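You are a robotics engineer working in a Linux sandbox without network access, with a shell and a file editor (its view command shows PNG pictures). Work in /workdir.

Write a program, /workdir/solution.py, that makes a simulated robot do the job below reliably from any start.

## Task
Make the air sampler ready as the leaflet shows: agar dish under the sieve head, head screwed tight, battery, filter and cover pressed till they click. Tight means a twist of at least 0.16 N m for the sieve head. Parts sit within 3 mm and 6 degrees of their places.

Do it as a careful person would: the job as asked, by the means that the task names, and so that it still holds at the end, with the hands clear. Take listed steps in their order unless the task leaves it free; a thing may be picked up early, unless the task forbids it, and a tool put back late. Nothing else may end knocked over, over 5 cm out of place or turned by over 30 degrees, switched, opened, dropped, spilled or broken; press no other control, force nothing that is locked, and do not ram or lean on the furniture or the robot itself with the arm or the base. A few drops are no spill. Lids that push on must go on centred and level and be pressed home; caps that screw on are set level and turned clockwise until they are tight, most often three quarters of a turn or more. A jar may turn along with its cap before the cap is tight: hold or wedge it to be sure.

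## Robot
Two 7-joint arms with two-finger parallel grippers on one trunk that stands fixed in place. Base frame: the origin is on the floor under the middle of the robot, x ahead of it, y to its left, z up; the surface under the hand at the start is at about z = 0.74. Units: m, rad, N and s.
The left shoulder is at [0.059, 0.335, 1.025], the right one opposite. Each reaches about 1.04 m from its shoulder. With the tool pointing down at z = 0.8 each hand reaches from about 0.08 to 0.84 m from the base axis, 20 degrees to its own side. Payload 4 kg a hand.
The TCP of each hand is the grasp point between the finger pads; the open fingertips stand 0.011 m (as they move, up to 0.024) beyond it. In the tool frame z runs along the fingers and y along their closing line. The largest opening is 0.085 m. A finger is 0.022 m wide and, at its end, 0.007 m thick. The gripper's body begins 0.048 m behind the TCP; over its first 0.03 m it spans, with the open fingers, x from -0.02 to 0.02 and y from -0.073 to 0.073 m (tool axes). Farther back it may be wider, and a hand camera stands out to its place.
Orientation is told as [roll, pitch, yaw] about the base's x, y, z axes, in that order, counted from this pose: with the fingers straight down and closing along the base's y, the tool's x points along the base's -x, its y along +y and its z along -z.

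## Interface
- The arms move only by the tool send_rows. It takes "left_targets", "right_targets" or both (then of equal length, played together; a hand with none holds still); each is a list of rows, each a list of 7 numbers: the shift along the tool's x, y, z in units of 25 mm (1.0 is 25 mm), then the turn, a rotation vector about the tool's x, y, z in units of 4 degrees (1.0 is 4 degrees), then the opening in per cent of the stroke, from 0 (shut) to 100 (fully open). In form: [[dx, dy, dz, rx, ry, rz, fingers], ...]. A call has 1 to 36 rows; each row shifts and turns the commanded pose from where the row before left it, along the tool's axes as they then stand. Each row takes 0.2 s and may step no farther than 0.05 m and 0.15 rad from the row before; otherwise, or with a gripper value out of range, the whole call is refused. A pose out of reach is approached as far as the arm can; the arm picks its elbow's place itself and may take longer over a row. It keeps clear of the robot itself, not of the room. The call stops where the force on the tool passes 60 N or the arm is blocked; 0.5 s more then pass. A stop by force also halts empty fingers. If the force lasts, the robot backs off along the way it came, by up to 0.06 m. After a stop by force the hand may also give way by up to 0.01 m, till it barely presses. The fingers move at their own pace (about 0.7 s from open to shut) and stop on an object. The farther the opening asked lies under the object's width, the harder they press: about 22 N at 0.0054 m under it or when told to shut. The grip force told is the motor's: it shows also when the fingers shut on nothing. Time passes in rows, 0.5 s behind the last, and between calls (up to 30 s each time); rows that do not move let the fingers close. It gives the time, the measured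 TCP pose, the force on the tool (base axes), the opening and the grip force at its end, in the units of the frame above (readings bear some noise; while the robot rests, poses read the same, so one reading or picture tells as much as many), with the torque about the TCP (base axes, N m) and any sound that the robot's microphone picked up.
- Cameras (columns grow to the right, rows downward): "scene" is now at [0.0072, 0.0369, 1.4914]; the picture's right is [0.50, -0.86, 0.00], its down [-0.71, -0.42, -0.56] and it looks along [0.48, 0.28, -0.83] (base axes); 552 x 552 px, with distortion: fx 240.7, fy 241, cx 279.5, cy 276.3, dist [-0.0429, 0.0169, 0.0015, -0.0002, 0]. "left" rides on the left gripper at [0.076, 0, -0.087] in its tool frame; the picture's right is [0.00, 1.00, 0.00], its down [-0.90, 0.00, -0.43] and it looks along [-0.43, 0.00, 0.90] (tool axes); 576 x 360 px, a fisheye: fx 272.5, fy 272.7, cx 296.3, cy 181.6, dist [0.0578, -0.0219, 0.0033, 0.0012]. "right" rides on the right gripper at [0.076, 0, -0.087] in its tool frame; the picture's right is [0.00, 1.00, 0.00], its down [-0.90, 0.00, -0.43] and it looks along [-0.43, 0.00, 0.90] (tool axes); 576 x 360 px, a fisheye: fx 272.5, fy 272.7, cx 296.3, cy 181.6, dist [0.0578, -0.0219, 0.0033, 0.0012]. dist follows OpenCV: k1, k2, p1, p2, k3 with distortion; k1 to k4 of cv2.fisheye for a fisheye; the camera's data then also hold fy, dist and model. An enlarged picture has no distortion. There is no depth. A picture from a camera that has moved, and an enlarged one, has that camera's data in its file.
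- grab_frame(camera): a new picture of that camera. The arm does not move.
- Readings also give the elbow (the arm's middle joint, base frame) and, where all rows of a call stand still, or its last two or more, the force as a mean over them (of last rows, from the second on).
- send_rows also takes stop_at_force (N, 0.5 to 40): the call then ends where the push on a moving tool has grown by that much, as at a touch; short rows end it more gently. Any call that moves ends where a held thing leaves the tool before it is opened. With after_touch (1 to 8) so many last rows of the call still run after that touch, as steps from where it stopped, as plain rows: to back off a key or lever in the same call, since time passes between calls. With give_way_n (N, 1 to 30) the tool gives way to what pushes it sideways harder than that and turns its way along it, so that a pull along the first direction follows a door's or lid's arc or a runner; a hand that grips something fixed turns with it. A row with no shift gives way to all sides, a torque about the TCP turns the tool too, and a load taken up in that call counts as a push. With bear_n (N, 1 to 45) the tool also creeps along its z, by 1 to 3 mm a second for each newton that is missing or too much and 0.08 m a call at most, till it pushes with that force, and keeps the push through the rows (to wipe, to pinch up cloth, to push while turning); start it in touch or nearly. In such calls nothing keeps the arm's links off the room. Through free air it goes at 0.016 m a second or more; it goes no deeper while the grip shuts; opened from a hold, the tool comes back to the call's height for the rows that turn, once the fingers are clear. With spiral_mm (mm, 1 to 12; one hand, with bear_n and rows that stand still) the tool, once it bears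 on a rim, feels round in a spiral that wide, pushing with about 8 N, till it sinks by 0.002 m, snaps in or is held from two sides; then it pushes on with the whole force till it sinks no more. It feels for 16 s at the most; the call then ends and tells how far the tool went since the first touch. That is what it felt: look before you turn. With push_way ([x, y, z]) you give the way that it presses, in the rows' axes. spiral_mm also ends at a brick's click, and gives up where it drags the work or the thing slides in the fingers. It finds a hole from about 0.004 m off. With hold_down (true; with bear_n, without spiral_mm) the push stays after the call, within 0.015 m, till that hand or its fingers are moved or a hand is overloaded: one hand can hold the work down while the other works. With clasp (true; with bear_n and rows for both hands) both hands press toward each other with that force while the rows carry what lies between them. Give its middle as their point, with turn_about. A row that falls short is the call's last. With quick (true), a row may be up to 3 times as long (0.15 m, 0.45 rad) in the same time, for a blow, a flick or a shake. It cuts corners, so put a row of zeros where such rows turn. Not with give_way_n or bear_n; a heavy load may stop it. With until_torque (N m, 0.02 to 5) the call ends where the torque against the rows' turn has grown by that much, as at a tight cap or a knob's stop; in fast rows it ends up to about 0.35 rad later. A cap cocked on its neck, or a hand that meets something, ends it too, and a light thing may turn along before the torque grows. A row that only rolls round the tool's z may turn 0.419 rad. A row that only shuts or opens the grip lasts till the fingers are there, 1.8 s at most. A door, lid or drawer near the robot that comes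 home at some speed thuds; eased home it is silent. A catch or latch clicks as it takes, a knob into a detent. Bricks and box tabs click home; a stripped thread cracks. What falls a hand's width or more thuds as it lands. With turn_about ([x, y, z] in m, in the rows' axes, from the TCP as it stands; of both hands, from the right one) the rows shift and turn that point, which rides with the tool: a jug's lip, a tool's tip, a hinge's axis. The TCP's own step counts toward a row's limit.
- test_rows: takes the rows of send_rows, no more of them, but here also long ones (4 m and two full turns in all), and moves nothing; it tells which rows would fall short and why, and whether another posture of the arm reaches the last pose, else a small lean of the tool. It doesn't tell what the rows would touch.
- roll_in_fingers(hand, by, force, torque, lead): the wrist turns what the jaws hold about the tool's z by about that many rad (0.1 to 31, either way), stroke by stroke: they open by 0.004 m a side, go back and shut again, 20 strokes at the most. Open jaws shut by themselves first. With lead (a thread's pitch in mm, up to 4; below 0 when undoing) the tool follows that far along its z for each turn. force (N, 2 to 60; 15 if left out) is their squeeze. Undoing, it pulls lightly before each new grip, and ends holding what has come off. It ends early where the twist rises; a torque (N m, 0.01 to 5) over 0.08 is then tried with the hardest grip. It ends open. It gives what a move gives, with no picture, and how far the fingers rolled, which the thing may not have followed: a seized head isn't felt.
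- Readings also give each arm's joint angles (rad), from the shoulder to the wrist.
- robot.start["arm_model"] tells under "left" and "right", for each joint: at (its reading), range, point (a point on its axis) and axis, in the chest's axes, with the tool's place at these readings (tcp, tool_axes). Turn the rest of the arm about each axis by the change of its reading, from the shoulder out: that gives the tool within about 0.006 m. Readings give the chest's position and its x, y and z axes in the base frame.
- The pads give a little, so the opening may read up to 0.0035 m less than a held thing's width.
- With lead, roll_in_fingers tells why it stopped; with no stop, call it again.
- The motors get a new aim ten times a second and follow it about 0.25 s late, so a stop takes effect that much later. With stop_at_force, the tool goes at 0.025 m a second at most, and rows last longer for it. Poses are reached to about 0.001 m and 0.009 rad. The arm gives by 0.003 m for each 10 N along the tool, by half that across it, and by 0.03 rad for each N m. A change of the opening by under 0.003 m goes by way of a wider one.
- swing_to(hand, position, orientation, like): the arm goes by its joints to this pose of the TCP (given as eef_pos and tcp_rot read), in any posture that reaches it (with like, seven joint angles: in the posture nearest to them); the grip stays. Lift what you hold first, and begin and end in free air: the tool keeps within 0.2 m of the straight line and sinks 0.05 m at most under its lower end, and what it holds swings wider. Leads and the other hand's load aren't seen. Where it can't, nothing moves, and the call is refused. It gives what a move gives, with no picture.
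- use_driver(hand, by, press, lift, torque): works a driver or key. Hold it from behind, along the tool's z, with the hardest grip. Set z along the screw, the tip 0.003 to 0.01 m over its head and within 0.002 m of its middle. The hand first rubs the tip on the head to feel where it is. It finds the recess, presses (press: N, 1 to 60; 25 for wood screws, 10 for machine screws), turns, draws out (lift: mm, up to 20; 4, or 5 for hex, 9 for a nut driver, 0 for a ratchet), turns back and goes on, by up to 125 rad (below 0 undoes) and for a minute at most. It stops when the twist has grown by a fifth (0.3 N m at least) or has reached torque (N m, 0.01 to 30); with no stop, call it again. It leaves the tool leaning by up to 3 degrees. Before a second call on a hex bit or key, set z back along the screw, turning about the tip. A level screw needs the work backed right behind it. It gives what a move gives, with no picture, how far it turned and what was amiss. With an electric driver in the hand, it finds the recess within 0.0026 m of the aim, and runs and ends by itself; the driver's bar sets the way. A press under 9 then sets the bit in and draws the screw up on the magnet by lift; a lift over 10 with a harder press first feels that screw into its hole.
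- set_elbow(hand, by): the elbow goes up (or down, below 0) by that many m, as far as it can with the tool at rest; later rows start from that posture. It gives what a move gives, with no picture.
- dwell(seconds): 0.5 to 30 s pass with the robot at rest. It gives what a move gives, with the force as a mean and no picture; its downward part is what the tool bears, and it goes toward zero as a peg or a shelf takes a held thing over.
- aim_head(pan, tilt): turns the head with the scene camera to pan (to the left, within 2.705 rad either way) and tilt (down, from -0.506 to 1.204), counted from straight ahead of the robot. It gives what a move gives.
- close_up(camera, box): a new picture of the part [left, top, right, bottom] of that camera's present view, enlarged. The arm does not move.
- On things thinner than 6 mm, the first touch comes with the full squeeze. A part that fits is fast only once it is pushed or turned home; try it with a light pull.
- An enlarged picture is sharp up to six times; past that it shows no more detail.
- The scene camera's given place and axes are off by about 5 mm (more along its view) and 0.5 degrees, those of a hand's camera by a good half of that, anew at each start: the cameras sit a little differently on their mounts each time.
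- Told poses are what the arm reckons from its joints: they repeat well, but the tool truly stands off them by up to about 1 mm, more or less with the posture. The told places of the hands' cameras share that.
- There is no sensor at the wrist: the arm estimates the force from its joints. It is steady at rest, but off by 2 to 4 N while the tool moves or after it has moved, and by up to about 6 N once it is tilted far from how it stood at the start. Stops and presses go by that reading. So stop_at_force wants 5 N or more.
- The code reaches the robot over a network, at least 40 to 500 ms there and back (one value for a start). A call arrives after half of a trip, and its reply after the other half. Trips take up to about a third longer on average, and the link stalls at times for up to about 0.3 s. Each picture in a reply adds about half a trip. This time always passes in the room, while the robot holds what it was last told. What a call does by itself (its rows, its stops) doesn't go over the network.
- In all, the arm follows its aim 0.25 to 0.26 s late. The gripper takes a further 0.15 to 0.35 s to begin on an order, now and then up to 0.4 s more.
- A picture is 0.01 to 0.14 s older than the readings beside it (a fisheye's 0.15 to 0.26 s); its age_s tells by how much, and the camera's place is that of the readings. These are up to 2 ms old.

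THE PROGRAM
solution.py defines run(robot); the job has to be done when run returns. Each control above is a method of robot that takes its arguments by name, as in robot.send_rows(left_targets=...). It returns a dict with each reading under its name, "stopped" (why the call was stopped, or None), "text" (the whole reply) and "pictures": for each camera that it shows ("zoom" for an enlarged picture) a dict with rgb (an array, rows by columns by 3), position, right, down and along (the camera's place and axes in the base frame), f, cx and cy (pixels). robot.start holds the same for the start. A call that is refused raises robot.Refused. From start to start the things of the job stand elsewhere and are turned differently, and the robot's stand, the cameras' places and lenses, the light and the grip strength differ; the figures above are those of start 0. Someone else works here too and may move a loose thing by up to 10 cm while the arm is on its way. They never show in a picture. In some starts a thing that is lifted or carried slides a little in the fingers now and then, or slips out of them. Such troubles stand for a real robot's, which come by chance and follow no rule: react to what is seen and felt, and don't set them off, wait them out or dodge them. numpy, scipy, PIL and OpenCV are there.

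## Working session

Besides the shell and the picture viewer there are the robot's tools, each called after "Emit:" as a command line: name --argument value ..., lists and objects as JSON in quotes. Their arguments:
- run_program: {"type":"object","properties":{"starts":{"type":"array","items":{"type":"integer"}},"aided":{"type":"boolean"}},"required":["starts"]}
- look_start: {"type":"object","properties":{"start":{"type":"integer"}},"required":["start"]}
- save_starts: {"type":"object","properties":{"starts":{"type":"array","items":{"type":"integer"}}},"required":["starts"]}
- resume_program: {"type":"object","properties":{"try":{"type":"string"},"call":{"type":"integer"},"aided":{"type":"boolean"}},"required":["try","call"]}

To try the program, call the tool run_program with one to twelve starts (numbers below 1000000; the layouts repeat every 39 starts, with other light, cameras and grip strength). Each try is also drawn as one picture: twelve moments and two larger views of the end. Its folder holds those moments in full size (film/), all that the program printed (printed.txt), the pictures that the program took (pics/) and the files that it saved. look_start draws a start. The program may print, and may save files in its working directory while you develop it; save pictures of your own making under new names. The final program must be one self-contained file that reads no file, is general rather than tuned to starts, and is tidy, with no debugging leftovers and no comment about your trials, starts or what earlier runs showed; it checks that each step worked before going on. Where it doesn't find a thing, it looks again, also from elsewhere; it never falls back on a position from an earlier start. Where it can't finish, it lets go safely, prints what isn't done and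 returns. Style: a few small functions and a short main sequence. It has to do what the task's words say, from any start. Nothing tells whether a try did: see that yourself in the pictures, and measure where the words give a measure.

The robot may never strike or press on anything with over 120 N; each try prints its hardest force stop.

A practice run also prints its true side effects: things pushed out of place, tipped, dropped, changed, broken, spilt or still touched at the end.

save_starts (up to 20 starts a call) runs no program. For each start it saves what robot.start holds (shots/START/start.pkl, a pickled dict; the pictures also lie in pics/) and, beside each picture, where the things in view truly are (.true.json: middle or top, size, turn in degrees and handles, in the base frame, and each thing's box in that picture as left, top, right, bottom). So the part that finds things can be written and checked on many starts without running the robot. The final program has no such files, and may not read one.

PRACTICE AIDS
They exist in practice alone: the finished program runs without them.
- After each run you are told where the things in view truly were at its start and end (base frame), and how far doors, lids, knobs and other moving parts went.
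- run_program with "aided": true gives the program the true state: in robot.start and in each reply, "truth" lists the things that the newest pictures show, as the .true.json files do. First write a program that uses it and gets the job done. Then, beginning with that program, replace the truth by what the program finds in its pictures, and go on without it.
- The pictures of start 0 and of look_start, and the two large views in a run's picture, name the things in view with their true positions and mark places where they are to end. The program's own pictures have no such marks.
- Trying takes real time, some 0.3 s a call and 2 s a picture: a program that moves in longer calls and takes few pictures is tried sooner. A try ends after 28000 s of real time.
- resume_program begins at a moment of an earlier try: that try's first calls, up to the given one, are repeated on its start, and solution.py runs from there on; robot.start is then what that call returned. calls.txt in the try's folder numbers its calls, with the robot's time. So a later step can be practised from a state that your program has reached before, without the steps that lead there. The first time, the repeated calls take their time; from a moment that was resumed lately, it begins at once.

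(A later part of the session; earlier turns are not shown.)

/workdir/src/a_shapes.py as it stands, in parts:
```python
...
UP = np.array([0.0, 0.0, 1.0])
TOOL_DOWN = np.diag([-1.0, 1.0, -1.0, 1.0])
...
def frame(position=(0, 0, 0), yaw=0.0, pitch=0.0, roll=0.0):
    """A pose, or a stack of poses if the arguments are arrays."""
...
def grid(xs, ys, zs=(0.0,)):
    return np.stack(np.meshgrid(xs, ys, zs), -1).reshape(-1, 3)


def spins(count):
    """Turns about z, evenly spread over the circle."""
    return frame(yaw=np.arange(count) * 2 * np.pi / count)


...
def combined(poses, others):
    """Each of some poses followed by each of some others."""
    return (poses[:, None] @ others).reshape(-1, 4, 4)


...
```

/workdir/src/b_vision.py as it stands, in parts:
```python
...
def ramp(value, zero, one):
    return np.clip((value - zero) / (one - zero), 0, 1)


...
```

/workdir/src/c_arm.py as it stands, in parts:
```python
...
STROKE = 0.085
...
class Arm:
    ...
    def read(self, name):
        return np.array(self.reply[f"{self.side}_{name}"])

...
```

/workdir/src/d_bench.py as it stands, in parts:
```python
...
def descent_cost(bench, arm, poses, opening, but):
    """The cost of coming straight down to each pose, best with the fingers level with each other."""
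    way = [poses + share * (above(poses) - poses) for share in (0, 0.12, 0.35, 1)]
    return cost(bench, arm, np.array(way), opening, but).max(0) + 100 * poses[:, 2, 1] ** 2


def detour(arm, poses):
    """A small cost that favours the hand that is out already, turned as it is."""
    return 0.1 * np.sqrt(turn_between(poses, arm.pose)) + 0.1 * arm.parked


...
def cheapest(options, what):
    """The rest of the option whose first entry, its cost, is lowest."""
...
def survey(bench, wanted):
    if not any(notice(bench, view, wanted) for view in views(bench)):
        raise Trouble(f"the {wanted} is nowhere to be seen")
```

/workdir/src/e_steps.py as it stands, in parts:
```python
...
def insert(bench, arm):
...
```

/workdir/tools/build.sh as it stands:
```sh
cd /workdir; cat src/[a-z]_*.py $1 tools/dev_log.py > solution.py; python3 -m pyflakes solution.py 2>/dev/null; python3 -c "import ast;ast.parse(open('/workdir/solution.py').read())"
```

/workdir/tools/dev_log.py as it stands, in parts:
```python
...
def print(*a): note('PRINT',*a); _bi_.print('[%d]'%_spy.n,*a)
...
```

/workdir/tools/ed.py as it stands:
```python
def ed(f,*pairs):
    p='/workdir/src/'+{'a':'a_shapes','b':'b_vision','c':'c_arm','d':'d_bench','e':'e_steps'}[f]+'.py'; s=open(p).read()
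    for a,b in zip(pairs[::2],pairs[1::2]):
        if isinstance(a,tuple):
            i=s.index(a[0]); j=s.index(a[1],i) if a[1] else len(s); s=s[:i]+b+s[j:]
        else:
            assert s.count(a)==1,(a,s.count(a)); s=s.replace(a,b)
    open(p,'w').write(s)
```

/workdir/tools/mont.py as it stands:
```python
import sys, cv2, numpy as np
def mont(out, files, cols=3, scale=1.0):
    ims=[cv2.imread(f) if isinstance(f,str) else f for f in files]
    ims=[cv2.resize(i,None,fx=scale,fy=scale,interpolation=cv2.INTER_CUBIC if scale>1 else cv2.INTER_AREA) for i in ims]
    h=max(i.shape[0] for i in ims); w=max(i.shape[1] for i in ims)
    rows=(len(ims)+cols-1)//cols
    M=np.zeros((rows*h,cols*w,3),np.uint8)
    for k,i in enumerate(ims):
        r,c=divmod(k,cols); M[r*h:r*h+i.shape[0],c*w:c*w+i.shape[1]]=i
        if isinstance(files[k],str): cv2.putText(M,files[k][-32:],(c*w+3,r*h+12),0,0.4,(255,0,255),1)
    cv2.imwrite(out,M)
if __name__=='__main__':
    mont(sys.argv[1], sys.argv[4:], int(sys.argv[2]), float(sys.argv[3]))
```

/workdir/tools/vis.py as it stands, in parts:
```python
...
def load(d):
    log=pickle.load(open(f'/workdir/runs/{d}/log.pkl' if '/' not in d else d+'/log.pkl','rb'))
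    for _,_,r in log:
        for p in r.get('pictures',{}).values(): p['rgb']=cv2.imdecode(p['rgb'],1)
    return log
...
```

```bash
cd /workdir && ls runs | tail -20; ls runs/014*; cat tmp/flip.py tmp/x.py; cat runs/014*/notes.txt | cut -c1-220 | tail -50; cat tools/vis.py tools/show.py tools/t_find.py
```

```text
008_start8
008_start9
009_start0
009_start4
010_start0
010_start4
011_start0
011_start1
011_start4
011_start6
012_start10
012_start11
012_start2
012_start3
012_start5
012_start7
012_start8
012_start9
013_start3
014_start3
calls.txt
film
film.png
log.pkl
notes.txt
pics
printed.txt
solution.py

_LIMIT=600
_sl=slanting_holds
def run(robot):
    global holds, slanting_holds, release_tilt, SLANTS, locate
    bench=Bench(robot); get_ready(bench)
    _loc=locate
    holds=lambda name:[]
    for name in ('dish','head','cover','battery','filter'):
        for lean,tilt in ((45,90),(135,180)):
            if name=='cover':
                lean,tilt=(54,110) if tilt==90 else (0,0)
                if not tilt: break
            SLANTS=np.radians([lean,-lean]); release_tilt=lambda n,l:np.radians(tilt)
            try:
                arm=pick_up(bench,name)
                set_down(bench,arm)
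            except Trouble as e:
                print('Trouble',e); back_off(bench); break
            def locate(bench,view,n,thorough=True):
                if n in ('dish','head') and bench.loose[n][2,2]<.5: return True
                return _loc(bench,view,n,thorough)
            arm.look(WIDE); arm.jaws=STROKE
            c=carry(bench.loose[name],np.array([[0,0,.015]]))[0]; c[2]=TABLE_Z
            P=frame(c+.11*UP)@spins(5)@TOOL_DOWN; C=descent_cost(bench,arm,P,STROKE,name)
            for k in np.argsort(C)[:3]:
                if C[k]<9:
                    travel(bench,arm,above(P[k])); arm.look(WIDE); arm.move(P[k]); arm.look(NEAR); arm.move(above(P[k]))
    withdraw(bench); overview(bench)

_troubles=[]
def persevere(step, bench, *details):
    for attempt in range(3):
        try:
            if attempt:
                back_off(bench)
            step(bench, *details)
            return True
        except (Trouble, bench.robot.Refused) as trouble:
            print("Trouble:", trouble)
    raise SystemError('gave up')
[17 33]   search dish 0 0 None  [0.89 0.5 ]
[17 33]   local head 0.09091 <320.1 88.2 740.0 | -0.0 -0.0 0.0> MISS [ 1.1 -7.8  0.1] tilt 0
[17 33]   search head 0 0 None  [0.62 0.45 0.56 0.31 0.55 0.34 0.55 0.4  0.55 0.35 0.55 0.43 0.53 0.3  0.53 0.27]
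[17 33]   local cover 0.8788 <440.9 89.8 740.0 | -0.3 -0.0 0.0> MISS [-1.1  0.8  0.5] tilt 0
[17 33] plan take the dish 9.123 left <429.4 166.7 767.0 | 69.9 -45.0 -0.0> 0.038
[17 33] travel left 13 8.4 [ 0.4  -0.42  0.91 -1.5  -0.79 -0.  ]
[20 45]   local leaflet 0.7302 <490.8 385.6 740.0 | -88.3 0.0 68.0> 
[20 45]   local sampler 0.9094 <344.1 316.6 740.2 | -32.0 -0.0 0.0> MISS [-0.9 -0.4  0.7] tilt 0
[20 45]   local battery 0.9565 <304.4 493.2 740.0 | 57.4 0.0 -0.0> MISS [-1.6  2.2  0.4] tilt 0
[20 45]   local filter 0.9615 <287.7 555.0 740.0 | 0.0 -0.0 -0.0> MISS [-1.3  1.   0.5] tilt 0
[20 45]   local dish 0.3232 <431.8 180.8 740.0 | -0.2 -0.0 0.0> MISS [-2.2 -4.2  0.6] tilt 0
[20 45]   search dish 0.9407 1 <433.0 185.3 740.0 | 0.0 0.0 -0.0> MISS [-1.   0.3  0.6] tilt 0 [0.94 1.   0.36 0.08]
[20 45] plan take the dish 8.936 left <429.4 175.3 767.0 | 70.0 -45.0 0.0> 0.038
[22 48]   local dish 1 <433.6 185.5 740.0 | -0.1 0.0 0.0> MISS [-0.3  0.5  0.5] tilt 0
[23 51] at <430.5 175.2 766.5 | 69.7 -44.7 0.3> [ 0.49 -0.35 -0.53]
[24 53] gripped 0.0372 30.2
[25 55] plan set the dish down 4.49 left <401.3 652.7 769.8 | 135.0 45.3 -0.0>
[25 55] travel left 0 5.037 [ 0.47  0.76  0.91 -1.54  0.79 -0.  ]
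[27 60]   local leaflet 0.9225 <496.2 382.6 740.0 | -88.2 -0.0 68.0> 
[27 60]   local sampler 0.9844 <345.9 317.6 740.2 | -32.1 -0.0 0.0> MISS [0.9 0.6 0.7] tilt 0
[27 60]   local battery 1 <305.6 490.1 740.0 | 58.2 0.0 -0.0> MISS [-0.4 -0.9  0.4] tilt 0
[27 60]   local filter 0.9118 <289.2 553.7 740.0 | -0.0 -0.0 -0.0> MISS [ 0.1 -0.3  0.5] tilt 0
[27 60]   local cover 1 <442.5 85.9 740.0 | -0.3 -0.0 0.0> MISS [ 0.5 -3.1  0.5] tilt 0
[27 60] plan set the dish down 4.262 left <431.3 652.9 769.8 | 135.0 45.3 -0.0>
[27 60] travel left 0 0.2 [ 0.49  0.72  0.91 -1.5   0.79 -0.  ]
[29 62]   local leaflet 0.9154 <495.0 381.4 740.0 | -88.3 -0.0 68.0> 
[29 62]   local sampler 0.9556 <345.0 318.3 740.2 | -32.0 -0.0 0.0> MISS [0.  1.3 0.7] tilt 0
[29 62]   local battery 1 <305.0 490.5 740.0 | 58.2 0.1 -0.0> MISS [-1.  -0.5  0.3] tilt 0
[29 62]   local filter 0.6866 <288.6 554.0 740.0 | -0.1 -0.0 -0.0> MISS [-0.4  0.   0.5] tilt 0
[29 62]   search filter 0.687 0.6866 <288.6 554.0 740.0 | -0.1 0.0 -0.0> MISS [-0.4 -0.   0.5] tilt 0 [0.69 0.69 0.57 0.48 0.49 0.33 0.45 0.46 0.44 0.2  0.37 0.47 0.36 0.13]
[29 62] plan set the dish down 4.144 left <431.3 652.9 769.8 | 135.0 45.3 -0.0>
[31 70] set down [-0.02  0.61 -0.91] [1.1 0.9 0. ]
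[34 73] travel left 0 3.798 [ 0.49  0.69  0.91 -0.06  0.    0.  ]
[39 81] travel left 0 1.8 [ 0.49  0.69  0.91 -1.32  0.    0.  ]
[44 87] travel left 0 3.6 [0.49 0.69 0.91 1.19 0.   0.  ]
[49 95] plan take the dish inf left <465.9 633.3 754.4 | 92.2 13.8 -75.7> 0.038
[49 95] PRINT Trouble no hand has room to take the dish
[51 98] plan take the head 7.48 left <326.6 93.0 765.1 | -140.0 -45.0 0.0> 0.0546
[51 98] travel left 14 5.4 [ 0.36 -0.73  0.91  1.43 -0.79  0.  ]
[53 104]   local head 0.2558 <320.2 86.5 740.0 | -0.0 -0.0 0.0> MISS [ 1.2 -9.5  0.1] tilt 0
[53 104]   search head 0.9544 0.8222 <319.0 96.6 740.0 | 0.1 -0.0 0.0> MISS [0.  0.6 0.1] tilt 0 [0.95 0.82 0.64 0.15 0.6  0.1 ]
[53 104] plan take the head 7.352 left <325.6 102.1 765.1 | -139.9 -45.0 -0.0> 0.0546
[55 106]   local head 0.7574 <319.0 96.7 739.9 | 0.2 0.0 0.0> MISS [0.1 0.7 0. ] tilt 0
[55 106]   search head 0 0 None  [0.95 0.42 0.62 0.1  0.62 0.1 ]
[56 110] at <326.0 102.3 764.9 | -139.8 -45.0 -0.1> [ 0.35  0.03 -0.1 ]
[57 112] gripped 0.054 30.4
[58 114] plan set the head down inf left <344.8 52.4 776.2 | -0.0 45.0 -0.0>
[58 114] PRINT Trouble no hand has room to set the head down
[60 116] plan set the head down inf left <344.8 52.4 776.2 | -0.0 45.0 -0.0>
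[60 116] cpu 13.6
import glob, pickle, sys, json
for f in sorted(glob.glob('/workdir/src/[a-z]_*.py')): exec(compile(open(f).read(),f,'exec'))
from mont import mont
np.set_printoptions(precision=2,suppress=True,linewidth=170)
inv=np.linalg.inv
def toolpose(r,side='left'):
    ro,pi,ya=r[side+'_tcp_rot']; return frame(r[side+'_eef_pos'],ya,pi,ro)@TOOL_DOWN
def six(T): return np.r_[T[:3,3]*1e3,np.degrees(Rotation.from_matrix(T[:3,:3]).as_rotvec())]
def draw(view,bodies,scale=2,crop=True,size=None):
    im=cv2.resize(view.picture['rgb'][...,::-1],None,fx=scale,fy=scale,interpolation=cv2.INTER_CUBIC); allp=[]
    for solids,pose in bodies:
        pts,n,found,merit=match_outline(view,solids,pose,2.5); px=view.project(carry(pose,pts)); allp.append(px)
        e=((px-found)*n).sum(1)
        for p,m,k in zip(px,merit,e):
            cv2.circle(im,tuple(np.round(((p+.5)*scale-.5)*8).astype(int)),8,(0,255,0) if m>.1 and abs(k)<.6 else (0,200,255) if m>.1 else (0,0,255),-1,cv2.LINE_AA,3)
    allp=np.vstack(allp) if allp else []
    if crop and len(allp):
        lo=((allp.min(0)-12)*scale).clip(0).astype(int); hi=((allp.max(0)+12)*scale).astype(int); im=im[lo[1]:hi[1],lo[0]:hi[0]]
    if size: k=size/max(im.shape); im=cv2.resize(im,None,fx=k,fy=k,interpolation=cv2.INTER_AREA if k<1 else cv2.INTER_CUBIC)
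    return im
def load(d):
    log=pickle.load(open(f'/workdir/runs/{d}/log.pkl' if '/' not in d else d+'/log.pkl','rb'))
    for _,_,r in log:
        for p in r.get('pictures',{}).values(): p['rgb']=cv2.imdecode(p['rgb'],1)
    return log
NAMES={'air sampler':'sampler','agar dish':'dish','battery pack':'battery','exhaust filter':'filter','sieve head':'head','dust cover':'cover','leaflet':'leaflet'}
def truth_poses(tr): return {NAMES[t['name']]:frame([*t['centre'][:2],t['foot_top_z'][0]],np.radians(t['yaw'])) for t in tr if t['name'] in NAMES}
def start_truth(s): return truth_poses([t for c in('scene','left','right') for t in json.load(open(f'/workdir/shots/{s}/pics/000_{c}.true.json'))['things']])

def _fmt(a):
    if isinstance(a,np.ndarray) and a.shape==(4,4):
        b=a@TOOL_DOWN if a[2,2]<-.5 else a
        return '<'+' '.join('%.1f'%x for x in a[:3,3]*1e3)+' | '+' '.join('%.1f'%x for x in np.degrees(angles_of(b)))+'>'
    if isinstance(a,(float,np.floating)): return '%.3g'%a
    return str(a)
def note(*a): print(*map(_fmt,a))
class Fake:
    def __init__(s,start): s.start=start

TRUTH=[]
def miss(name,pose):
    if pose is None or name=='leaflet': return ''
    for t in TRUTH:
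        if NAMES.get(t['name'])==name:
            h={'sampler':.0325}.get(name,max(s.high for s in SHAPES[name])/2)
            return 'MISS '+str(((pose[:3,3]+h*pose[:3,2]-t['centre'])*1e3).round(1))+' tilt %s'%t['tilt']
    return ''
def restore(log,k):
    """bench and view as they were at close_up call k"""
    name,args,r=log[k]; st=r['state']; b=Bench(Fake(log[0][2])); b.loose=dict(st['loose']); b.fitted=dict(st['fitted']); TRUTH[:]=r.get('truth',[])
    for a,d in zip(b.arms,st['arms']): a.__dict__.update(d)
    if args['camera']=='scene': return b,None,View(r['pictures']['zoom'])
    a=b.arms[args['camera']=='right']
    return b,a,View(r['pictures']['zoom'],a.pose@a.mount,[(finger_solids(a.read('opening')),a.pose)])
def overlay(b,v,scale=1.3):
    im=cv2.resize(v.picture['rgb'][...,::-1],None,fx=scale,fy=scale,interpolation=cv2.INTER_CUBIC)
    P={n:b.pose_of(n) for n in [*b.loose,*b.fitted] if n!='table'}; P.update({a.load:a.pose@a.grip for a in b.arms if a.load})
    for n,pose in P.items():
        pts,nn,found,merit=match_outline(v.behind(b.things(n)),SHAPES[n],pose,2.5); px=v.project(carry(pose,pts)); e=((px-found)*nn).sum(1)
        for p,m,k in zip(px,merit,e):
            cv2.circle(im,tuple(np.round(((p+.5)*scale-.5)*8).astype(int)),7,(0,255,0) if m>.1 and abs(k)<1.2 else (0,200,255) if m>.1 else (0,0,255),-1,cv2.LINE_AA,3)
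    return im
from vis import *
# show.py cols scale run:call ...
ims=[]; logs={}
for spec in sys.argv[3:]:
    d,ks=spec.split(':'); d=d.replace('_','_start')
    log=logs.setdefault(d,None) or load(d); logs[d]=log
    for k in map(int,ks.split(',')):
        b,a,v=restore(log,k); print('--',d,k)
        if a and a.load:
            try: measure_load(a,v)
            except Trouble as e: print(e)
        for n in list(b.loose):
            if n!='table' and v.holds(v.project(b.loose[n][:3,3])) or n=='sampler': locate(b,v,n)
        im=overlay(b,v,float(sys.argv[2])); cv2.putText(im,f'{d}:{k}',(3,14),0,.5,(255,0,255),1); ims.append(im)
mont('/workdir/tmp/a.png',ims,int(sys.argv[1]))
import sys,time; sys.path.insert(0,'/workdir/tools')
import os; os.environ['OMP_NUM_THREADS']='1'; os.environ['OPENBLAS_NUM_THREADS']='1'
import vis; from vis import *
from multiprocessing import Pool
cv2.setNumThreads(1)
vis.note=lambda *a:None
names=sys.argv[1].split(',')
def job(d):
    log=load(d); out=[]
    for k,(n,a,r) in enumerate(log[:(42 if d=='011_start1' else 200)]):
        if n!='close_up' or 'state' not in r or 'leaflet' not in r['state']['loose'] and a['camera']!='scene': continue
        b,arm,v=restore(log,k)
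        if 'leaflet' not in b.loose: locate(b,v,'leaflet'); locate(b,v,'sampler')
        T={NAMES.get(t['name']):t for t in r.get('truth',[])}
        for name in names:
            if name in b.fitted or name in [x.load for x in b.arms]: continue
            w=v.behind(b.things(name)); t0=time.process_time(); so=b.shape(name)
            S=[(sc,*fit(w,so,g,ON_TABLE)) for sc,g in search(w,so,*resting_poses(b,name),8)]
            t=T.get(name); h={'sampler':.0325}.get(name,max(s.high for s in SHAPES[name])/2)
            vis_=bool(t and w.shows(np.array(t['centre'])+np.array([[0,0,.0],[.015,0,0],[-.015,0,0],[0,.015,0],[0,-.015,0]])).all())
            def ok(p):
                if not t: return False
                good=np.linalg.norm(p[:3,3]+h*p[:3,2]-t['centre'])<(.005 if v.is_close else .025) and abs(np.degrees(np.arccos(p[2,2].clip(-1,1)))-t['tilt'])<15
                if name=='sampler': good&=abs((np.degrees(angles_of(p)[0])-t['yaw']+180)%360-180)<10
                return bool(good)
            out.append(dict(run=d,k=k,name=name,kind='scene' if not v.is_close else 'wide' if a['box'][2]-a['box'][0]>300 else 'near',vis=vis_,S=[(sc,su,ok(p)) for sc,p,su in S],t=time.process_time()-t0))
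    return out
if __name__=='__main__':
    runs=sys.argv[2:] or ['011_start0','011_start1']+[f'012_start{s}' for s in (2,3,5,7,8,9,10,11)]
    R=sum(Pool(os.cpu_count()).map(job,runs,1),[]); pickle.dump(R,open('/workdir/tmp/find.pkl','wb'))
    for name in names:
        ls,lu=CONVINCING[name]
        for kind in ('scene','wide','near'):
            Q=[r for r in R if r['name']==name and r['kind']==kind]; missed=[];false=[];tr=[]
            for r in Q:
                c=[s for s in r['S'] if s[0]>ls and s[1]>lu]; best=max(c,key=lambda s:s[0]+s[1],default=None); good=max([s for s in r['S'] if s[2]],key=lambda s:s[0]+s[1],default=None)
                tag='%s:%d'%(r['run'].replace('start',''),r['k'])
                if good and r['vis']: tr.append(good[:2])
                if best and not best[2]: false.append(tag+'(%.2f %.2f'%best[:2]+(' vs %.2f %.2f)'%good[:2] if good else ' vis)' if r['vis'] else ')'))
                elif r['vis'] and not best: missed.append(tag+('(%.2f %.2f)'%good[:2] if good else ''))
            if Q: print(name,kind,len(Q),'vis',sum(r['vis'] for r in Q),'t %.2f'%np.mean([r['t'] for r in Q]),'true score/support 0,10,50%',np.percentile(tr,[0,10,50],axis=0).T.ravel() if tr else '')
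            if missed: print('    missed',*missed)
            if false: print('    FALSE',*false)
```

```bash
cd /workdir && cat > tmp/e1.py <<'EOF'
import sys; sys.path.insert(0,'/workdir/tools')
from ed import ed
ed('d',
'def cost(bench, arm, poses, opening, but=None):','def cost(bench, arm, poses, opening, but, margin):',
'2 * ramp(room, 0.015, 0) ** 2','2 * ramp(room, margin, 0) ** 2',
'cost(bench, arm, np.array(way), opening, but).max(0)','cost(bench, arm, np.array(way), opening, but, 0.015).max(0)',
'cost(bench, arm, route, opening, arm.load)[:-1]','cost(bench, arm, route, opening, arm.load, 0.05)[:-1]',
'"battery": (0.45, 0.55), "filter": (0.35, 0.5),','"battery": (0.6, 0.55), "filter": (0.48, 0.5),',
'"sampler": (0.4, 0.55)','"sampler": (0.45, 0.6)',
'key=lambda seen: seen[0] + seen[2], default','key=lambda seen: seen[0] + seen[2] + 0.05 * seen[1][2, 2], default',
)
ed('e',
('        options = []\n        for k in np.argsort(ranks)[:20]:','    name, lean = arm.load'),
'''        places = combined(frame(spots[crowding < 1]), spins(24))
        costs = (ranks[crowding < 1].repeat(24) + detour(arm, places @ tool)
                 + descent_cost(bench, arm, places @ tool, arm.read("opening") + 0.008, name))
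        if tilt:
            next_hold = frame(0.04 * UP, pitch=-np.sign(lean) * np.pi / 4) @ TOOL_DOWN
            costs += descent_cost(bench, arm, places @ next_hold, STROKE, name).clip(0, 20)
        return cheapest([(costs.min(), arm, places[costs.argmin()] @ tool)], f"set the {name} down")

''')
EOF
python3 tmp/e1.py && sh tools/build.sh tmp/x.py && python3 - <<'EOF'
import pickle,numpy as np
R=pickle.load(open('/workdir/tmp/find.pkl','rb'))
for name in ('sampler','battery','filter'):
  for kind in ('scene','wide'):
    tr=[max([s for s in r['S'] if s[2]],key=lambda s:s[0]+s[1])[:2] for r in R if r['name']==name and r['kind']==kind and r['vis'] and any(s[2] for s in r['S'])]
    if tr: print(name,kind,len(tr),np.sort(np.array(tr)[:,0])[:8].round(2),np.sort(np.array(tr)[:,1])[:8].round(2))
EOF
```

```text
sampler scene 16 [0.68 0.77 0.77 0.82 0.82 0.83 0.83 0.83] [0.6  0.66 0.9  0.93 0.97 0.98 0.99 0.99]
sampler wide 57 [0.4  0.42 0.5  0.51 0.51 0.54 0.54 0.55] [0.59 0.63 0.65 0.69 0.7  0.7  0.76 0.78]
battery scene 12 [0.75 0.82 0.83 0.85 0.86 0.87 0.88 0.89] [0.8  0.8  0.84 0.93 0.94 0.97 0.97 0.97]
battery wide 24 [0.76 0.77 0.78 0.8  0.81 0.82 0.83 0.83] [0.82 0.89 0.9  0.9  0.92 0.93 0.95 0.96]
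filter scene 14 [0.56 0.69 0.71 0.71 0.72 0.73 0.73 0.73] [0.83 0.83 0.85 0.86 0.87 0.87 0.9  0.9 ]
filter wide 41 [0.58 0.69 0.72 0.73 0.73 0.73 0.75 0.77] [0.64 0.69 0.78 0.79 0.79 0.8  0.8  0.8 ]
```

```bash
cd /workdir && cat > tmp/e1.py <<'EOF'
import sys; sys.path.insert(0,'/workdir/tools')
from ed import ed
ed('d','"sampler": (0.45, 0.6)','"sampler": (0.46, 0.55)')
ed('e','''grid([-0.1], [-0.05]))[0]))
''','''grid([-0.1], [-0.05]))[0]))
    if "sampler" not in bench.loose:
        survey(bench, "sampler")
''')
EOF
python3 tmp/e1.py && sh tools/build.sh tmp/x.py
```

```text
(no output)
```

Emit:
run_program --starts '[1,2,3,5,7,10]' --aided true

```text
start 1: the program ran to its end; ended at 309 s after 160 calls; force stops 0; side effects: none; picture: runs/015_start1/film.png
truly, at the start (base frame, m): air sampler middle [0.364, 0.406, 0.772], turned -69.0 degrees; agar dish middle [0.226, 0.614, 0.747], turned -118.0 degrees; battery pack middle [0.391, 0.601, 0.765], turned -9.0 degrees; exhaust filter middle [0.474, 0.642, 0.764], turned 86.0 degrees; sieve head middle [0.426, 0.218, 0.756], turned 77.0 degrees; dust cover middle [0.295, 0.236, 0.753], turned -110.0 degrees; leaflet middle [0.566, 0.392, 0.887], turned -91.0 degrees
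truly, at the end (base frame, m): air sampler middle [0.364, 0.406, 0.772], turned -69.0 degrees; agar dish middle [0.384, 0.355, 0.807], turned -116.0 degrees; battery pack middle [0.34, 0.47, 0.813], turned -69.0 degrees; exhaust filter middle [0.36, 0.418, 0.814], turned 86.0 degrees; sieve head middle [0.384, 0.355, 0.808], turned 80.0 degrees; dust cover middle [0.384, 0.355, 0.831], turned -112.0 degrees; tin middle [0.128, 0.93, 0.748], turned -90.0 degrees
[160] The air sampler is ready.

start 2: the program ran to its end; ended at 303 s after 177 calls; force stops 0; side effects: none; picture: runs/015_start2/film.png
truly, at the start (base frame, m): air sampler middle [0.407, 0.376, 0.772], turned 29.0 degrees; agar dish middle [0.35, 0.198, 0.747], turned 79.0 degrees; battery pack middle [0.336, 0.593, 0.765], turned -126.0 degrees; exhaust filter middle [0.481, 0.567, 0.764], turned -127.0 degrees; sieve head middle [0.449, 0.226, 0.756], turned -88.0 degrees; dust cover middle [0.379, 0.112, 0.753], turned 35.0 degrees; leaflet middle [0.609, 0.367, 0.887], turned -91.0 degrees
truly, at the end (base frame, m): air sampler middle [0.407, 0.376, 0.772], turned 29.0 degrees; agar dish middle [0.456, 0.403, 0.807], turned 78.0 degrees; battery pack middle [0.348, 0.343, 0.814], turned -151.0 degrees; exhaust filter middle [0.397, 0.371, 0.814], turned -178.0 degrees; sieve head middle [0.455, 0.403, 0.808], turned -93.0 degrees; dust cover middle [0.455, 0.403, 0.831], turned 34.0 degrees; tin middle [0.178, 0.88, 0.748], turned -90.0 degrees; logger middle [0.108, 0.955, 0.748], turned -6.0 degrees
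[177] The air sampler is ready.

start 3: the program ran to its end; ended at 333 s after 161 calls; force stops 0; side effects: none; picture: runs/015_start3/film.png
truly, at the start (base frame, m): air sampler middle [0.345, 0.317, 0.772], turned -32.0 degrees; agar dish middle [0.434, 0.185, 0.747], turned 82.0 degrees; battery pack middle [0.306, 0.491, 0.765], turned -122.0 degrees; exhaust filter middle [0.289, 0.554, 0.764], turned 172.0 degrees; sieve head middle [0.319, 0.096, 0.756], turned 141.0 degrees; dust cover middle [0.442, 0.089, 0.753], turned 60.0 degrees; leaflet middle [0.549, 0.395, 0.887], turned -88.0 degrees
truly, at the end (base frame, m): air sampler middle [0.345, 0.317, 0.772], turned -32.0 degrees; agar dish middle [0.391, 0.289, 0.807], turned 94.0 degrees; battery pack middle [0.287, 0.353, 0.814], turned 148.0 degrees; exhaust filter middle [0.335, 0.324, 0.814], turned 172.0 degrees; sieve head middle [0.392, 0.288, 0.808], turned 139.0 degrees; dust cover middle [0.392, 0.288, 0.831], turned 58.0 degrees; tin middle [0.128, 0.88, 0.748], turned -90.0 degrees; logger middle [0.058, 0.955, 0.748], turned -6.0 degrees
[161] The air sampler is ready.

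start 5: the program ran to its end; ended at 391 s after 180 calls; force stops 0; side effects: none; picture: runs/015_start5/film.png
truly, at the start (base frame, m): air sampler middle [0.409, 0.281, 0.772], turned 87.0 degrees; agar dish middle [0.349, 0.074, 0.747], turned -4.0 degrees; battery pack middle [0.522, 0.55, 0.765], turned 163.0 degrees; exhaust filter middle [0.405, 0.448, 0.764], turned -88.0 degrees; sieve head middle [0.518, 0.233, 0.756], turned 123.0 degrees; dust cover middle [0.486, 0.121, 0.753], turned -105.0 degrees; leaflet middle [0.663, 0.31, 0.887], turned -90.0 degrees
truly, at the end (base frame, m): air sampler middle [0.409, 0.281, 0.772], turned 88.0 degrees; agar dish middle [0.411, 0.336, 0.807], turned -9.0 degrees; battery pack middle [0.406, 0.213, 0.814], turned 87.0 degrees; exhaust filter middle [0.408, 0.269, 0.814], turned -91.0 degrees; sieve head middle [0.411, 0.336, 0.808], turned 121.0 degrees; dust cover middle [0.411, 0.336, 0.831], turned -101.0 degrees; tin middle [0.228, 0.83, 0.748], turned -90.0 degrees; logger middle [0.158, 0.905, 0.748], turned -6.0 degrees
[180] The air sampler is ready.

start 7: the program ran to its end; ended at 460 s after 196 calls; force stops 0; side effects: none; picture: runs/015_start7/film.png
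truly, at the start (base frame, m): air sampler middle [0.597, -0.102, 0.772], turned 90.0 degrees; agar dish middle [0.384, -0.198, 0.747], turned 163.0 degrees; battery pack middle [0.703, 0.067, 0.765], turned 133.0 degrees; exhaust filter middle [0.732, 0.034, 0.764], turned -133.0 degrees; sieve head middle [0.458, -0.221, 0.756], turned 44.0 degrees; dust cover middle [0.384, -0.321, 0.753], turned -63.0 degrees; leaflet middle [0.771, -0.209, 0.887], turned -130.0 degrees
truly, at the end (base frame, m): air sampler middle [0.597, -0.102, 0.772], turned 90.0 degrees; agar dish middle [0.597, -0.047, 0.807], turned 154.0 degrees; battery pack middle [0.597, -0.17, 0.813], turned 90.0 degrees; exhaust filter middle [0.597, -0.114, 0.814], turned -145.0 degrees; sieve head middle [0.597, -0.047, 0.808], turned 85.0 degrees; dust cover middle [0.597, -0.047, 0.831], turned -62.0 degrees
[28] Trouble: stopped in row 5 (left hand): the held thing left the tool; the commanded pose is now the measured one
[38] Trouble: stopped in row 5 (left hand): the held thing left the tool; the commanded pose is now the measured one
[196] The air sampler is ready.

start 10: the program ran to its end; ended at 353 s after 157 calls; force stops 0; side effects: none; picture: runs/015_start10/film.png
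truly, at the start (base frame, m): air sampler middle [0.679, 0.244, 0.772], turned 26.0 degrees; agar dish middle [0.451, -0.002, 0.747], turned 136.0 degrees; battery pack middle [0.574, 0.116, 0.765], turned 41.0 degrees; exhaust filter middle [0.794, 0.068, 0.764], turned 119.0 degrees; sieve head middle [0.501, 0.098, 0.756], turned -129.0 degrees; dust cover middle [0.342, -0.135, 0.753], turned -102.0 degrees; leaflet middle [0.629, -0.127, 0.887], turned -137.0 degrees
truly, at the end (base frame, m): air sampler middle [0.679, 0.243, 0.772], turned 26.0 degrees; agar dish middle [0.728, 0.268, 0.807], turned -149.0 degrees; battery pack middle [0.617, 0.214, 0.813], turned 26.0 degrees; exhaust filter middle [0.668, 0.238, 0.814], turned 101.0 degrees; sieve head middle [0.728, 0.267, 0.808], turned -132.0 degrees; dust cover middle [0.728, 0.267, 0.831], turned -33.0 degrees; leaflet middle [0.629, -0.127, 0.887], turned -137.0 degrees
[157] The air sampler is ready.
```

```bash
cd /workdir; for s in 1 2 3 5 7 10; do echo "== $s"; grep -E "stroke|   step|cpu|spiral|top press" runs/015_start$s/notes.txt | tail -22 | awk '{if($3=="step")printf "%s ",$4; else if ($3=="stroke") print "| stroke",$4,$5,$6,$7; else print}' ; done; sed -n '/^\[2[5-9]/,/^\[50/p' runs/015_start7/notes.txt | grep -vE "local (leaflet|sampler|dish|head|cover)" | cut -c1-200
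```

```text
== 1
[50 92]    .. send_rows {'bear_n': 8, 'spiral_mm': 3, 'push_way': [-0.022997972220302178, 0.0049986567305020544, 0.9997230149919751]} stopped in row 3 (left hand): it sank and bears again, or is held from two sides; the commanded pose is now th snap [0.3, -0.5, 0.9] [-0.1, 1.1, -0.4]
[50 92] spiral 0.04664 [ 0.31 -1.74  2.36] [ 0.3 -0.5  0.9]
| stroke 18.85 2.094 twist 0.08
| stroke 16.76 2.094 twist 0.06
| stroke 14.66 2.094 twist 0.08
| stroke 12.57 2.094 twist 0.02
| stroke 10.47 2.094 twist 0.01
| stroke 8.378 2.094 twist 0.06
| stroke 6.283 2.094 twist 0.05
| stroke 4.189 2.094 twist 0.11
| stroke 2.095 1.795 twist 0.15
0.22 0.18 0.25 0.24 0.63 | stroke 0.3 0.345 twist 0.6
0.38 | stroke 0 0.069 twist 0.36
[160 309] cpu 45
== 2
0.22 0.24 0.26 0.27 0.24 0.3 0.29 0.3 0.39 | stroke 0.3 0.69 twist 0.24
0.29 0.29 0.21 0.28 0.32 0.3 0.08 0.24 0.15 0.42 | stroke 0 0.69 twist 0.38
[177 303] cpu 34.9
== 3
[50 101]    .. send_rows {'bear_n': 8, 'spiral_mm': 3, 'push_way': [0.10082837072956799, 0.0049744984447425734, 0.9948913981039561]} stopped in row 3 (left hand): it sank and bears again, or is held from two sides; the commanded pose is now th snap [0.7, 1.9, 0.0] [1.9, 1.2, 1.1]
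[50 101] spiral 0.04673 [ 1.53 -0.61  2.32] [0.7 1.9 0. ]
[68 137]    .. send_rows {'bear_n': 8, 'spiral_mm': 3, 'push_way': [-0.0019999986666669333, 0.0019999946666709335, 0.9999960000053335]} stopped in row 3 (left hand): it sank and bears again, or is held from two sides; the commanded pose is now th None [0.7, 0.1, 0.8] [0.8, 0.8, -0.8]
[68 137] spiral 0.05962 [ 1.25 -0.87  0.36] [0.7 0.1 0.8]
| stroke 18.85 2.094 twist 0.05
| stroke 16.76 2.094 twist 0.07
| stroke 14.66 2.094 twist -0.02
| stroke 12.57 2.094 twist 0.05
| stroke 10.47 2.094 twist -0.01
| stroke 8.378 2.094 twist -0.01
| stroke 6.283 2.094 twist -0.06
| stroke 4.189 2.094 twist 0.06
| stroke 2.094 1.794 twist 0.23
0.09 0.19 0.22 0.22 0.57 | stroke 0.3 0.345 twist 0.78
0.34 | stroke 0 0.069 twist 0.35
[161 333] cpu 40.99
== 5
| stroke 17.45 1.396 twist 0.07
| stroke 16.06 1.396 twist 0.01
| stroke 14.66 1.396 twist -0.04
| stroke 13.26 1.396 twist 0.06
| stroke 11.87 1.396 twist 0.07
| stroke 10.47 1.396 twist 0.05
| stroke 9.076 1.396 twist 0.04
| stroke 7.679 1.396 twist 0.1
| stroke 6.283 1.396 twist 0
| stroke 4.887 1.396 twist 0.02
| stroke 3.491 1.396 twist -0.03
| stroke 2.094 1.396 twist 0.01
| stroke 0.6981 0.3981 twist 0.17
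0.26 0.39 | stroke 0.3 0.138 twist 0.26
0.16 0.21 0.1 0.58 | stroke 0.162 0.276 twist 0.57
[180 390] cpu 40.51
== 7
[74 161]    .. send_rows {'bear_n': 8, 'spiral_mm': 3, 'push_way': [-0.29265287165304243, -0.0038248647979605976, 0.9562110996649773]} stopped in row 3 (left hand): it sank and bears again, or is held from two sides; the commanded pose is now th snap [-1.6, -3.3, -1.1] [1.7, 1.3, 2.5]
[74 161] spiral 0.04764 [0.01 0.24 1.39] [-1.6 -3.3 -1.1]
| stroke 18.85 2.094 twist 0.05
| stroke 16.76 2.094 twist 0.01
| stroke 14.66 2.094 twist 0.05
| stroke 12.57 2.094 twist 0.04
| stroke 10.47 2.094 twist 0.06
| stroke 8.378 2.094 twist -0.01
| stroke 6.283 2.094 twist 0.01
| stroke 4.189 2.094 twist 0.03
| stroke 2.094 1.794 twist 0.11
0.18 0.24 0.27 0.3 0.4 | stroke 0.3 0.345 twist 0.39
0.34 | stroke 0 0.069 twist 0.32
[196 460] cpu 52.63
== 10
| stroke 18.85 2.094 twist 0.14
| stroke 16.76 2.094 twist -0.01
| stroke 14.66 2.094 twist -0.04
| stroke 12.57 2.094 twist 0.16
| stroke 10.47 2.094 twist 0.16
| stroke 8.378 2.094 twist 0.11
| stroke 6.283 2.094 twist -0.04
| stroke 4.189 2.094 twist 0.34
| stroke 2.094 1.794 twist 0.23
0.15 0.26 0.33 | stroke 0.3 0.207 twist 0.35
0.46 | stroke 0.093 0.069 twist 0.24
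[157 353] cpu 35.63
[25 71]   local battery 0.9962 <702.4 67.3 740.2 | 133.3 0.0 -0.0> MISS [-0.6  0.3  0.5] tilt 0
[26 74] at <701.2 68.5 786.0 | 133.1 15.0 -0.3> [ 0.1  -0.21  0.58]
[27 76] gripped 0.0441 26.8
[28 78]    .. send_rows {} stopped in row 5 (left hand): the held thing left the tool; the commanded pose is now the measured one None [0.6, -0.3, -2.3] [0.3, -0.3, 2.1]
[28 78] PRINT Trouble: stopped in row 5 (left hand): the held thing left the tool; the commanded pose is now the measured one
[31 81]   search battery 0.8045 1 <698.8 68.0 740.0 | 135.2 0.0 -0.0> MISS [-0.2 -0.   0.4] tilt 0 [0.9  0.68 0.8  1.   0.64 0.42 0.62 0.52 0.61 0.22 0.61 0.24 0.52 0.26 0.52 0.29]
[31 81]   local filter 1 <732.5 33.2 740.0 | 0.1 -0.0 0.0> MISS [ 0.5 -0.8  0.5] tilt 0
[31 81] plan take the battery 1.367 left <697.4 69.4 785.3 | 135.2 15.0 -0.0> 0.044
[31 81] travel left 0 0.2 [ 0.69 -0.39  0.91 -0.39  0.26 -0.  ]
[33 84]   local battery 0.8818 <699.0 67.9 740.0 | 135.0 0.0 0.0> MISS [-0.  -0.1  0.4] tilt 0
[33 84]   local filter 1 <732.6 33.2 740.0 | 0.1 -0.0 0.0> MISS [ 0.6 -0.8  0.5] tilt 0
[33 84] plan take the battery 1.366 left <697.6 69.3 785.3 | 135.0 15.0 0.0> 0.044
[35 87]   local battery 1 <699.2 67.9 740.2 | 135.3 0.0 0.0> MISS [ 0.2 -0.1  0.5] tilt 0
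[36 91] at <697.3 69.2 784.8 | 134.9 14.9 0.0> [-0.53 -0.1  -0.64]
[37 92] gripped 0.0441 26.7
[38 94]    .. send_rows {} stopped in row 5 (left hand): the held thing left the tool; the commanded pose is now the measured one None [0.2, -0.8, -1.0] [-0.2, 1.5, 2.8]
[38 94] PRINT Trouble: stopped in row 5 (left hand): the held thing left the tool; the commanded pose is now the measured one
[41 97]   search battery 0.7865 0.8333 <704.3 58.4 740.0 | 141.4 0.0 -0.0> MISS [0.3 0.4 0.3] tilt 0 [0.93 0.63 0.79 0.83 0.66 0.27 0.63 0.3  0.63 0.28 0.56 0.27 0.53 0.24 0.51 0.14]
[41 97]   local filter 1 <732.6 33.5 740.0 | 0.2 -0.0 0.0> MISS [ 0.6 -0.5  0.5] tilt 0
[41 97] plan take the battery 1.388 left <701.8 60.3 785.7 | 141.4 22.0 -0.0> 0.044
[41 97] travel left 0 0.4 [ 0.7  -0.4   0.91 -0.28  0.38 -0.  ]
[43 101]   local battery 0.812 <704.1 58.4 740.0 | 141.5 0.0 -0.0> MISS [0.1 0.4 0.3] tilt 0
[43 101]   local filter 1 <732.5 33.4 740.0 | 0.4 -0.0 0.0> MISS [ 0.5 -0.6  0.5] tilt 0
[43 101] plan take the battery 1.366 left <701.7 60.3 785.7 | 141.5 22.0 -0.0> 0.044
[45 103]   local battery 1 <704.7 58.4 740.1 | 141.7 0.1 -0.0> MISS [0.6 0.4 0.5] tilt 0
[46 107] at <701.7 59.9 786.0 | 141.4 22.0 -0.2> [-0.49 -0.44  0.19]
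[47 109] gripped 0.0441 27.0
[48 110] plan put the battery in 0.5156 left <598.0 -167.6 834.5 | 89.9 21.7 -0.2>
[48 110] travel left 0 1.689 [ 0.73 -0.75  0.91 -0.83  0.38 -0.  ]
```

View /workdir/runs/015_start7/film.png

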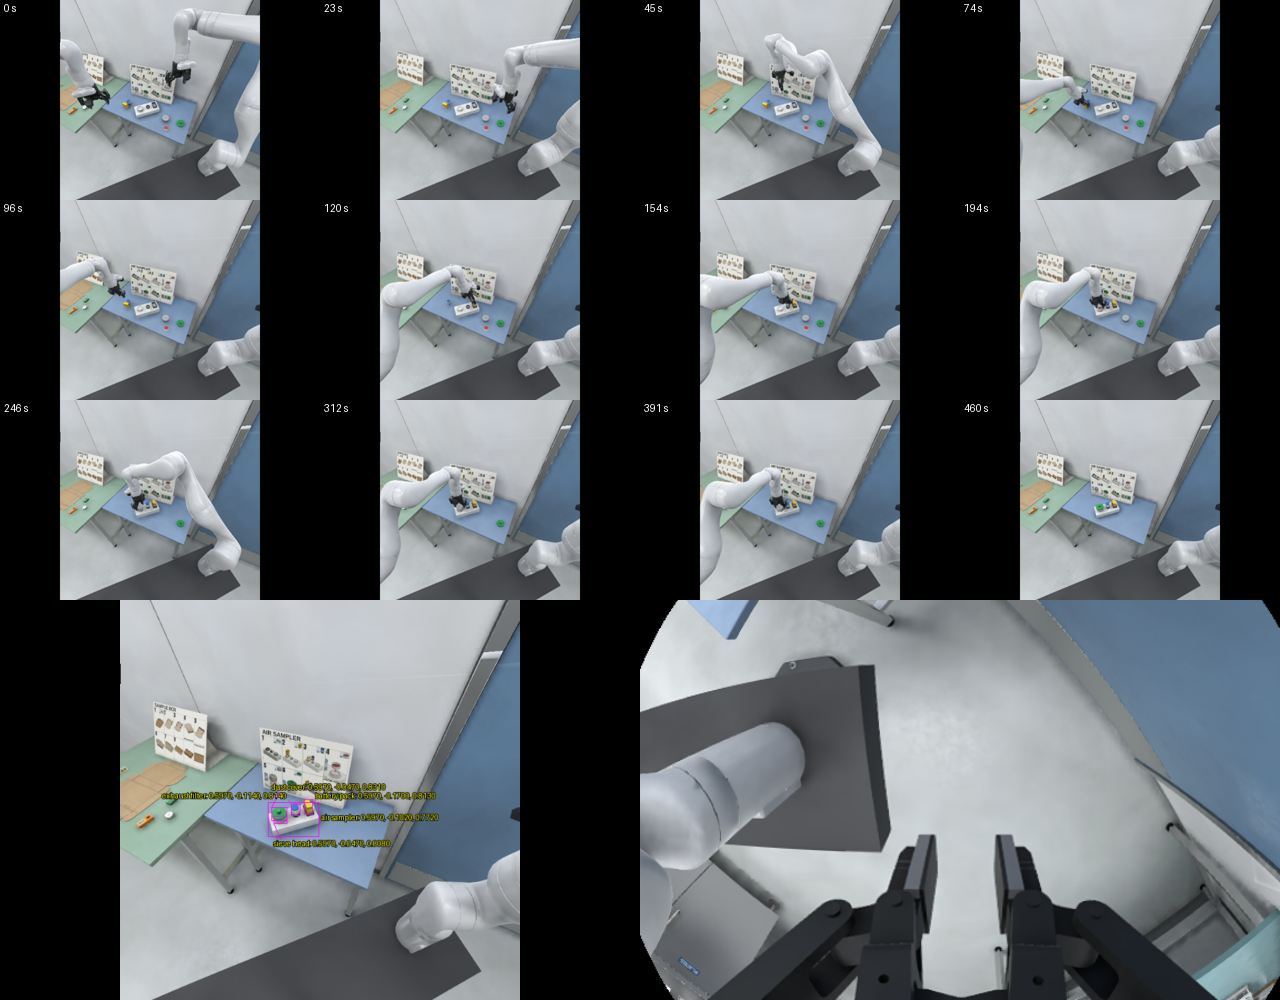

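```bash
cd /workdir && cat > tools/t_screw.py <<'EOF'
import sys,pickle,numpy as np,re
for d in sys.argv[1:]:
    log=pickle.load(open(f'runs/{d.replace("_","_start")}/log.pkl','rb'))
    notes=open(f'runs/{d.replace("_","_start")}/notes.txt').read().splitlines()
    ks=[int(re.match(r'\[(\d+)',l)[1]) for l in notes if ' stroke ' in l]
    steps={int(re.match(r'\[(\d+)',l)[1]):l.split()[-1] for l in notes if '  step ' in l}
    tw={int(re.match(r'\[(\d+)',l)[1]):l.split()[6] for l in notes if ' stroke ' in l}
    side=[l for l in notes if 'turn the head' in l][-1].split()[7]
    def T(k,n='sieve head'): return next((t for t in log[k][2].get('truth',[]) if t['name']==n),None)
    y0=T(ks[0]-3)['yaw']; s0=T(ks[0]-3,'air sampler')['yaw']
    print(d,side,[l for l in notes if 'turn the head' in l][-1].split('<')[1][:40],'grip',log[ks[0]-1][2][side+'_grip_force'])
    out=[]
    for k in range(ks[0],ks[-1]+2):
        t=T(k); y=(y0-t['yaw']+180)%360-180
        f=np.array(log[k][2][side+'_force'])
        if k in steps: out.append('%d:%s'%(y,steps[k]))
        if k in tw: out.append('[%d z%.1f tw%s s%d F%s]'%(y,t['centre'][2]*1e3-800,tw[k],T(k,'air sampler')['yaw']-s0,(np.array(log[k-1][2][side+'_force'])-f).round().astype(int)))
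    print('  ',*out)
EOF
python3 tools/t_screw.py 015_1 015_2 015_3 015_5 015_7 015_10; python3 -c "
import pickle
log=pickle.load(open('runs/015_start10/log.pkl','rb'))
print([t for t in log[120][2]['truth'] if t['name'] in ('sieve head','air sampler')])"
```

```text
015_1 left 386.2 355.3 838.1 | 170.9 -7.9 -0.0>  grip 30.4
   [120 z16.0 tw0.08 s0 F[-2 -2  3]] [-119 z15.0 tw0.06 s0 F[-3 -1  4]] [1 z14.0 tw0.08 s0 F[-3  0  4]] [121 z13.0 tw0.02 s0 F[-4  0  4]] [-119 z12.0 tw0.01 s0 F[-3 -2  2]] [1 z11.0 tw0.06 s0 F[-3  0  4]] [121 z10.0 tw0.05 s0 F[-2  2  4]] [-119 z9.0 tw0.11 s0 F[-2  2  4]] [-17 z8.0 tw0.15 s0 F[-2  2  3]] -13:0.22 -9:0.18 -5:0.25 -2:0.24 0:0.63 [0 z8.0 tw0.6 s0 F[1 4 1]] 0:0.38 [0 z8.0 tw0.36 s0 F[-1  4  2]]
015_2 left 455.3 402.9 836.7 | -91.1 -0.0 -0.0>  grip 16.8
   [120 z16.0 tw-0.07 s0 F[-4  1  1]] [-120 z15.0 tw-0.1 s0 F[-3 -1  3]] [0 z14.0 tw0.03 s0 F[-2  1  2]] [120 z13.0 tw-0.03 s0 F[-2 -2  3]] [-120 z12.0 tw0.04 s0 F[-2  1  2]] [0 z11.0 tw0.09 s0 F[-2 -1  2]] [120 z10.0 tw0.07 s0 F[-5 -2  2]] [-120 z9.0 tw0.16 s0 F[-3  0  1]] [-18 z8.0 tw0.2 s0 F[-3  1  1]] -14:0.2 -10:0.22 -7:0.24 -3:0.26 -1:0.27 -1:0.24 -1:0.3 -1:0.29 -1:0.3 -1:0.39 [-1 z8.0 tw0.24 s0 F[-2  2  0]] -1:0.29 -1:0.29 -1:0.21 -1:0.28 -1:0.32 -1:0.3 -1:0.08 -1:0.24 -1:0.15 -1:0.42 [-1 z8.0 tw0.38 s0 F[-6  0  2]]
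015_3 left 391.2 288.6 836.5 | -151.9 -0.1 -0.0>  grip 30.8
   [120 z16.0 tw0.05 s0 F[-2 -3  4]] [-119 z15.0 tw0.07 s0 F[ 0 -3  2]] [1 z14.0 tw-0.02 s0 F[-1 -4  3]] [121 z13.0 tw0.05 s0 F[-1 -5  4]] [-119 z12.0 tw-0.01 s0 F[-1 -2  5]] [1 z11.0 tw-0.01 s0 F[ 0 -3  4]] [122 z10.0 tw-0.06 s0 F[ 0 -3  3]] [-118 z9.0 tw0.06 s0 F[ 0 -4  2]] [-15 z8.0 tw0.23 s0 F[-1 -4  3]] -12:0.09 -8:0.19 -4:0.22 0:0.22 0:0.57 [0 z8.0 tw0.78 s0 F[ 1 -3  1]] 0:0.34 [0 z8.0 tw0.35 s0 F[ 3 -2  1]]
015_5 left 411.4 335.7 836.9 | 147.6 0.1 0.1>  grip 38.7
   [80 z17.0 tw0.03 s0 F[-3  0  2]] [160 z16.0 tw0.07 s1 F[-2 -3  4]] [-120 z15.0 tw0.01 s1 F[-2 -1 -2]] [-39 z15.0 tw-0.04 s1 F[-4 -2  0]] [41 z14.0 tw0.06 s1 F[-4 -1  4]] [121 z13.0 tw0.07 s1 F[-4 -1  4]] [-160 z13.0 tw0.05 s1 F[-4 -2  4]] [-80 z12.0 tw0.04 s1 F[-3 -2  1]] [0 z11.0 tw0.1 s1 F[-4 -3  0]] [80 z11.0 tw0 s1 F[-5 -3  3]] [160 z10.0 tw0.02 s1 F[-3 -2  0]] [-119 z9.0 tw-0.03 s1 F[-3 -1  2]] [-39 z9.0 tw0.01 s1 F[-4 -5  2]] [-17 z8.0 tw0.17 s1 F[-3 -3  1]] -13:0.26 -9:0.39 [-9 z8.0 tw0.26 s1 F[-4 -3  2]] -6:0.16 -3:0.21 -1:0.1 -1:0.58 [-1 z8.0 tw0.57 s1 F[-1 -4  0]]
015_7 left 597.6 -47.3 837.2 | 150.1 -0.1 0.1>  grip 22.9
   [120 z16.0 tw0.05 s0 F[1 1 1]] [-120 z15.0 tw0.01 s0 F[-2  1  1]] [0 z14.0 tw0.05 s0 F[-2  0  4]] [121 z13.0 tw0.04 s0 F[-2 -2  4]] [-119 z12.0 tw0.06 s0 F[-3  0  3]] [1 z11.0 tw-0.01 s0 F[-2 -1  2]] [121 z10.0 tw0.01 s0 F[ 0 -1  0]] [-119 z9.0 tw0.03 s0 F[0 1 2]] [-17 z8.0 tw0.11 s0 F[0 1 0]] -14:0.18 -10:0.24 -6:0.27 -2:0.3 0:0.4 [0 z8.0 tw0.39 s0 F[-1  0  1]] 0:0.34 [0 z8.0 tw0.32 s0 F[ 0  0 -3]]
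015_10 left 727.9 266.5 837.2 | -94.4 0.0 -0.0>  grip 38.8
   [120 z16.0 tw0.14 s0 F[0 0 1]] [-120 z15.0 tw-0.01 s0 F[ 2 -2  1]] [1 z14.0 tw-0.04 s0 F[ 0 -2  2]] [120 z13.0 tw0.16 s0 F[ 1 -4  3]] [-119 z12.0 tw0.16 s0 F[ 1 -2  5]] [1 z11.0 tw0.11 s0 F[ 2 -3  2]] [121 z10.0 tw-0.04 s0 F[ 0 -3  4]] [-119 z9.0 tw0.34 s0 F[ 0 -1  4]] [-16 z8.0 tw0.23 s0 F[3 2 0]] -12:0.15 -8:0.26 -4:0.33 [-4 z8.0 tw0.35 s0 F[0 0 1]] -1:0.46 [-1 z8.0 tw0.24 s0 F[1 1 0]]
[{'name': 'air sampler', 'centre': [0.679, 0.243, 0.772], 'size': [0.2, 0.096, 0.065], 'yaw': 26.0, 'tilt': 0, 'foot_top_z': [0.74, 0.805]}, {'name': 'sieve head', 'centre': [0.728, 0.267, 0.81], 'size': [0.055, 0.055, 0.032], 'yaw': 106.0, 'tilt': 0, 'foot_top_z': [0.794, 0.826]}]
```

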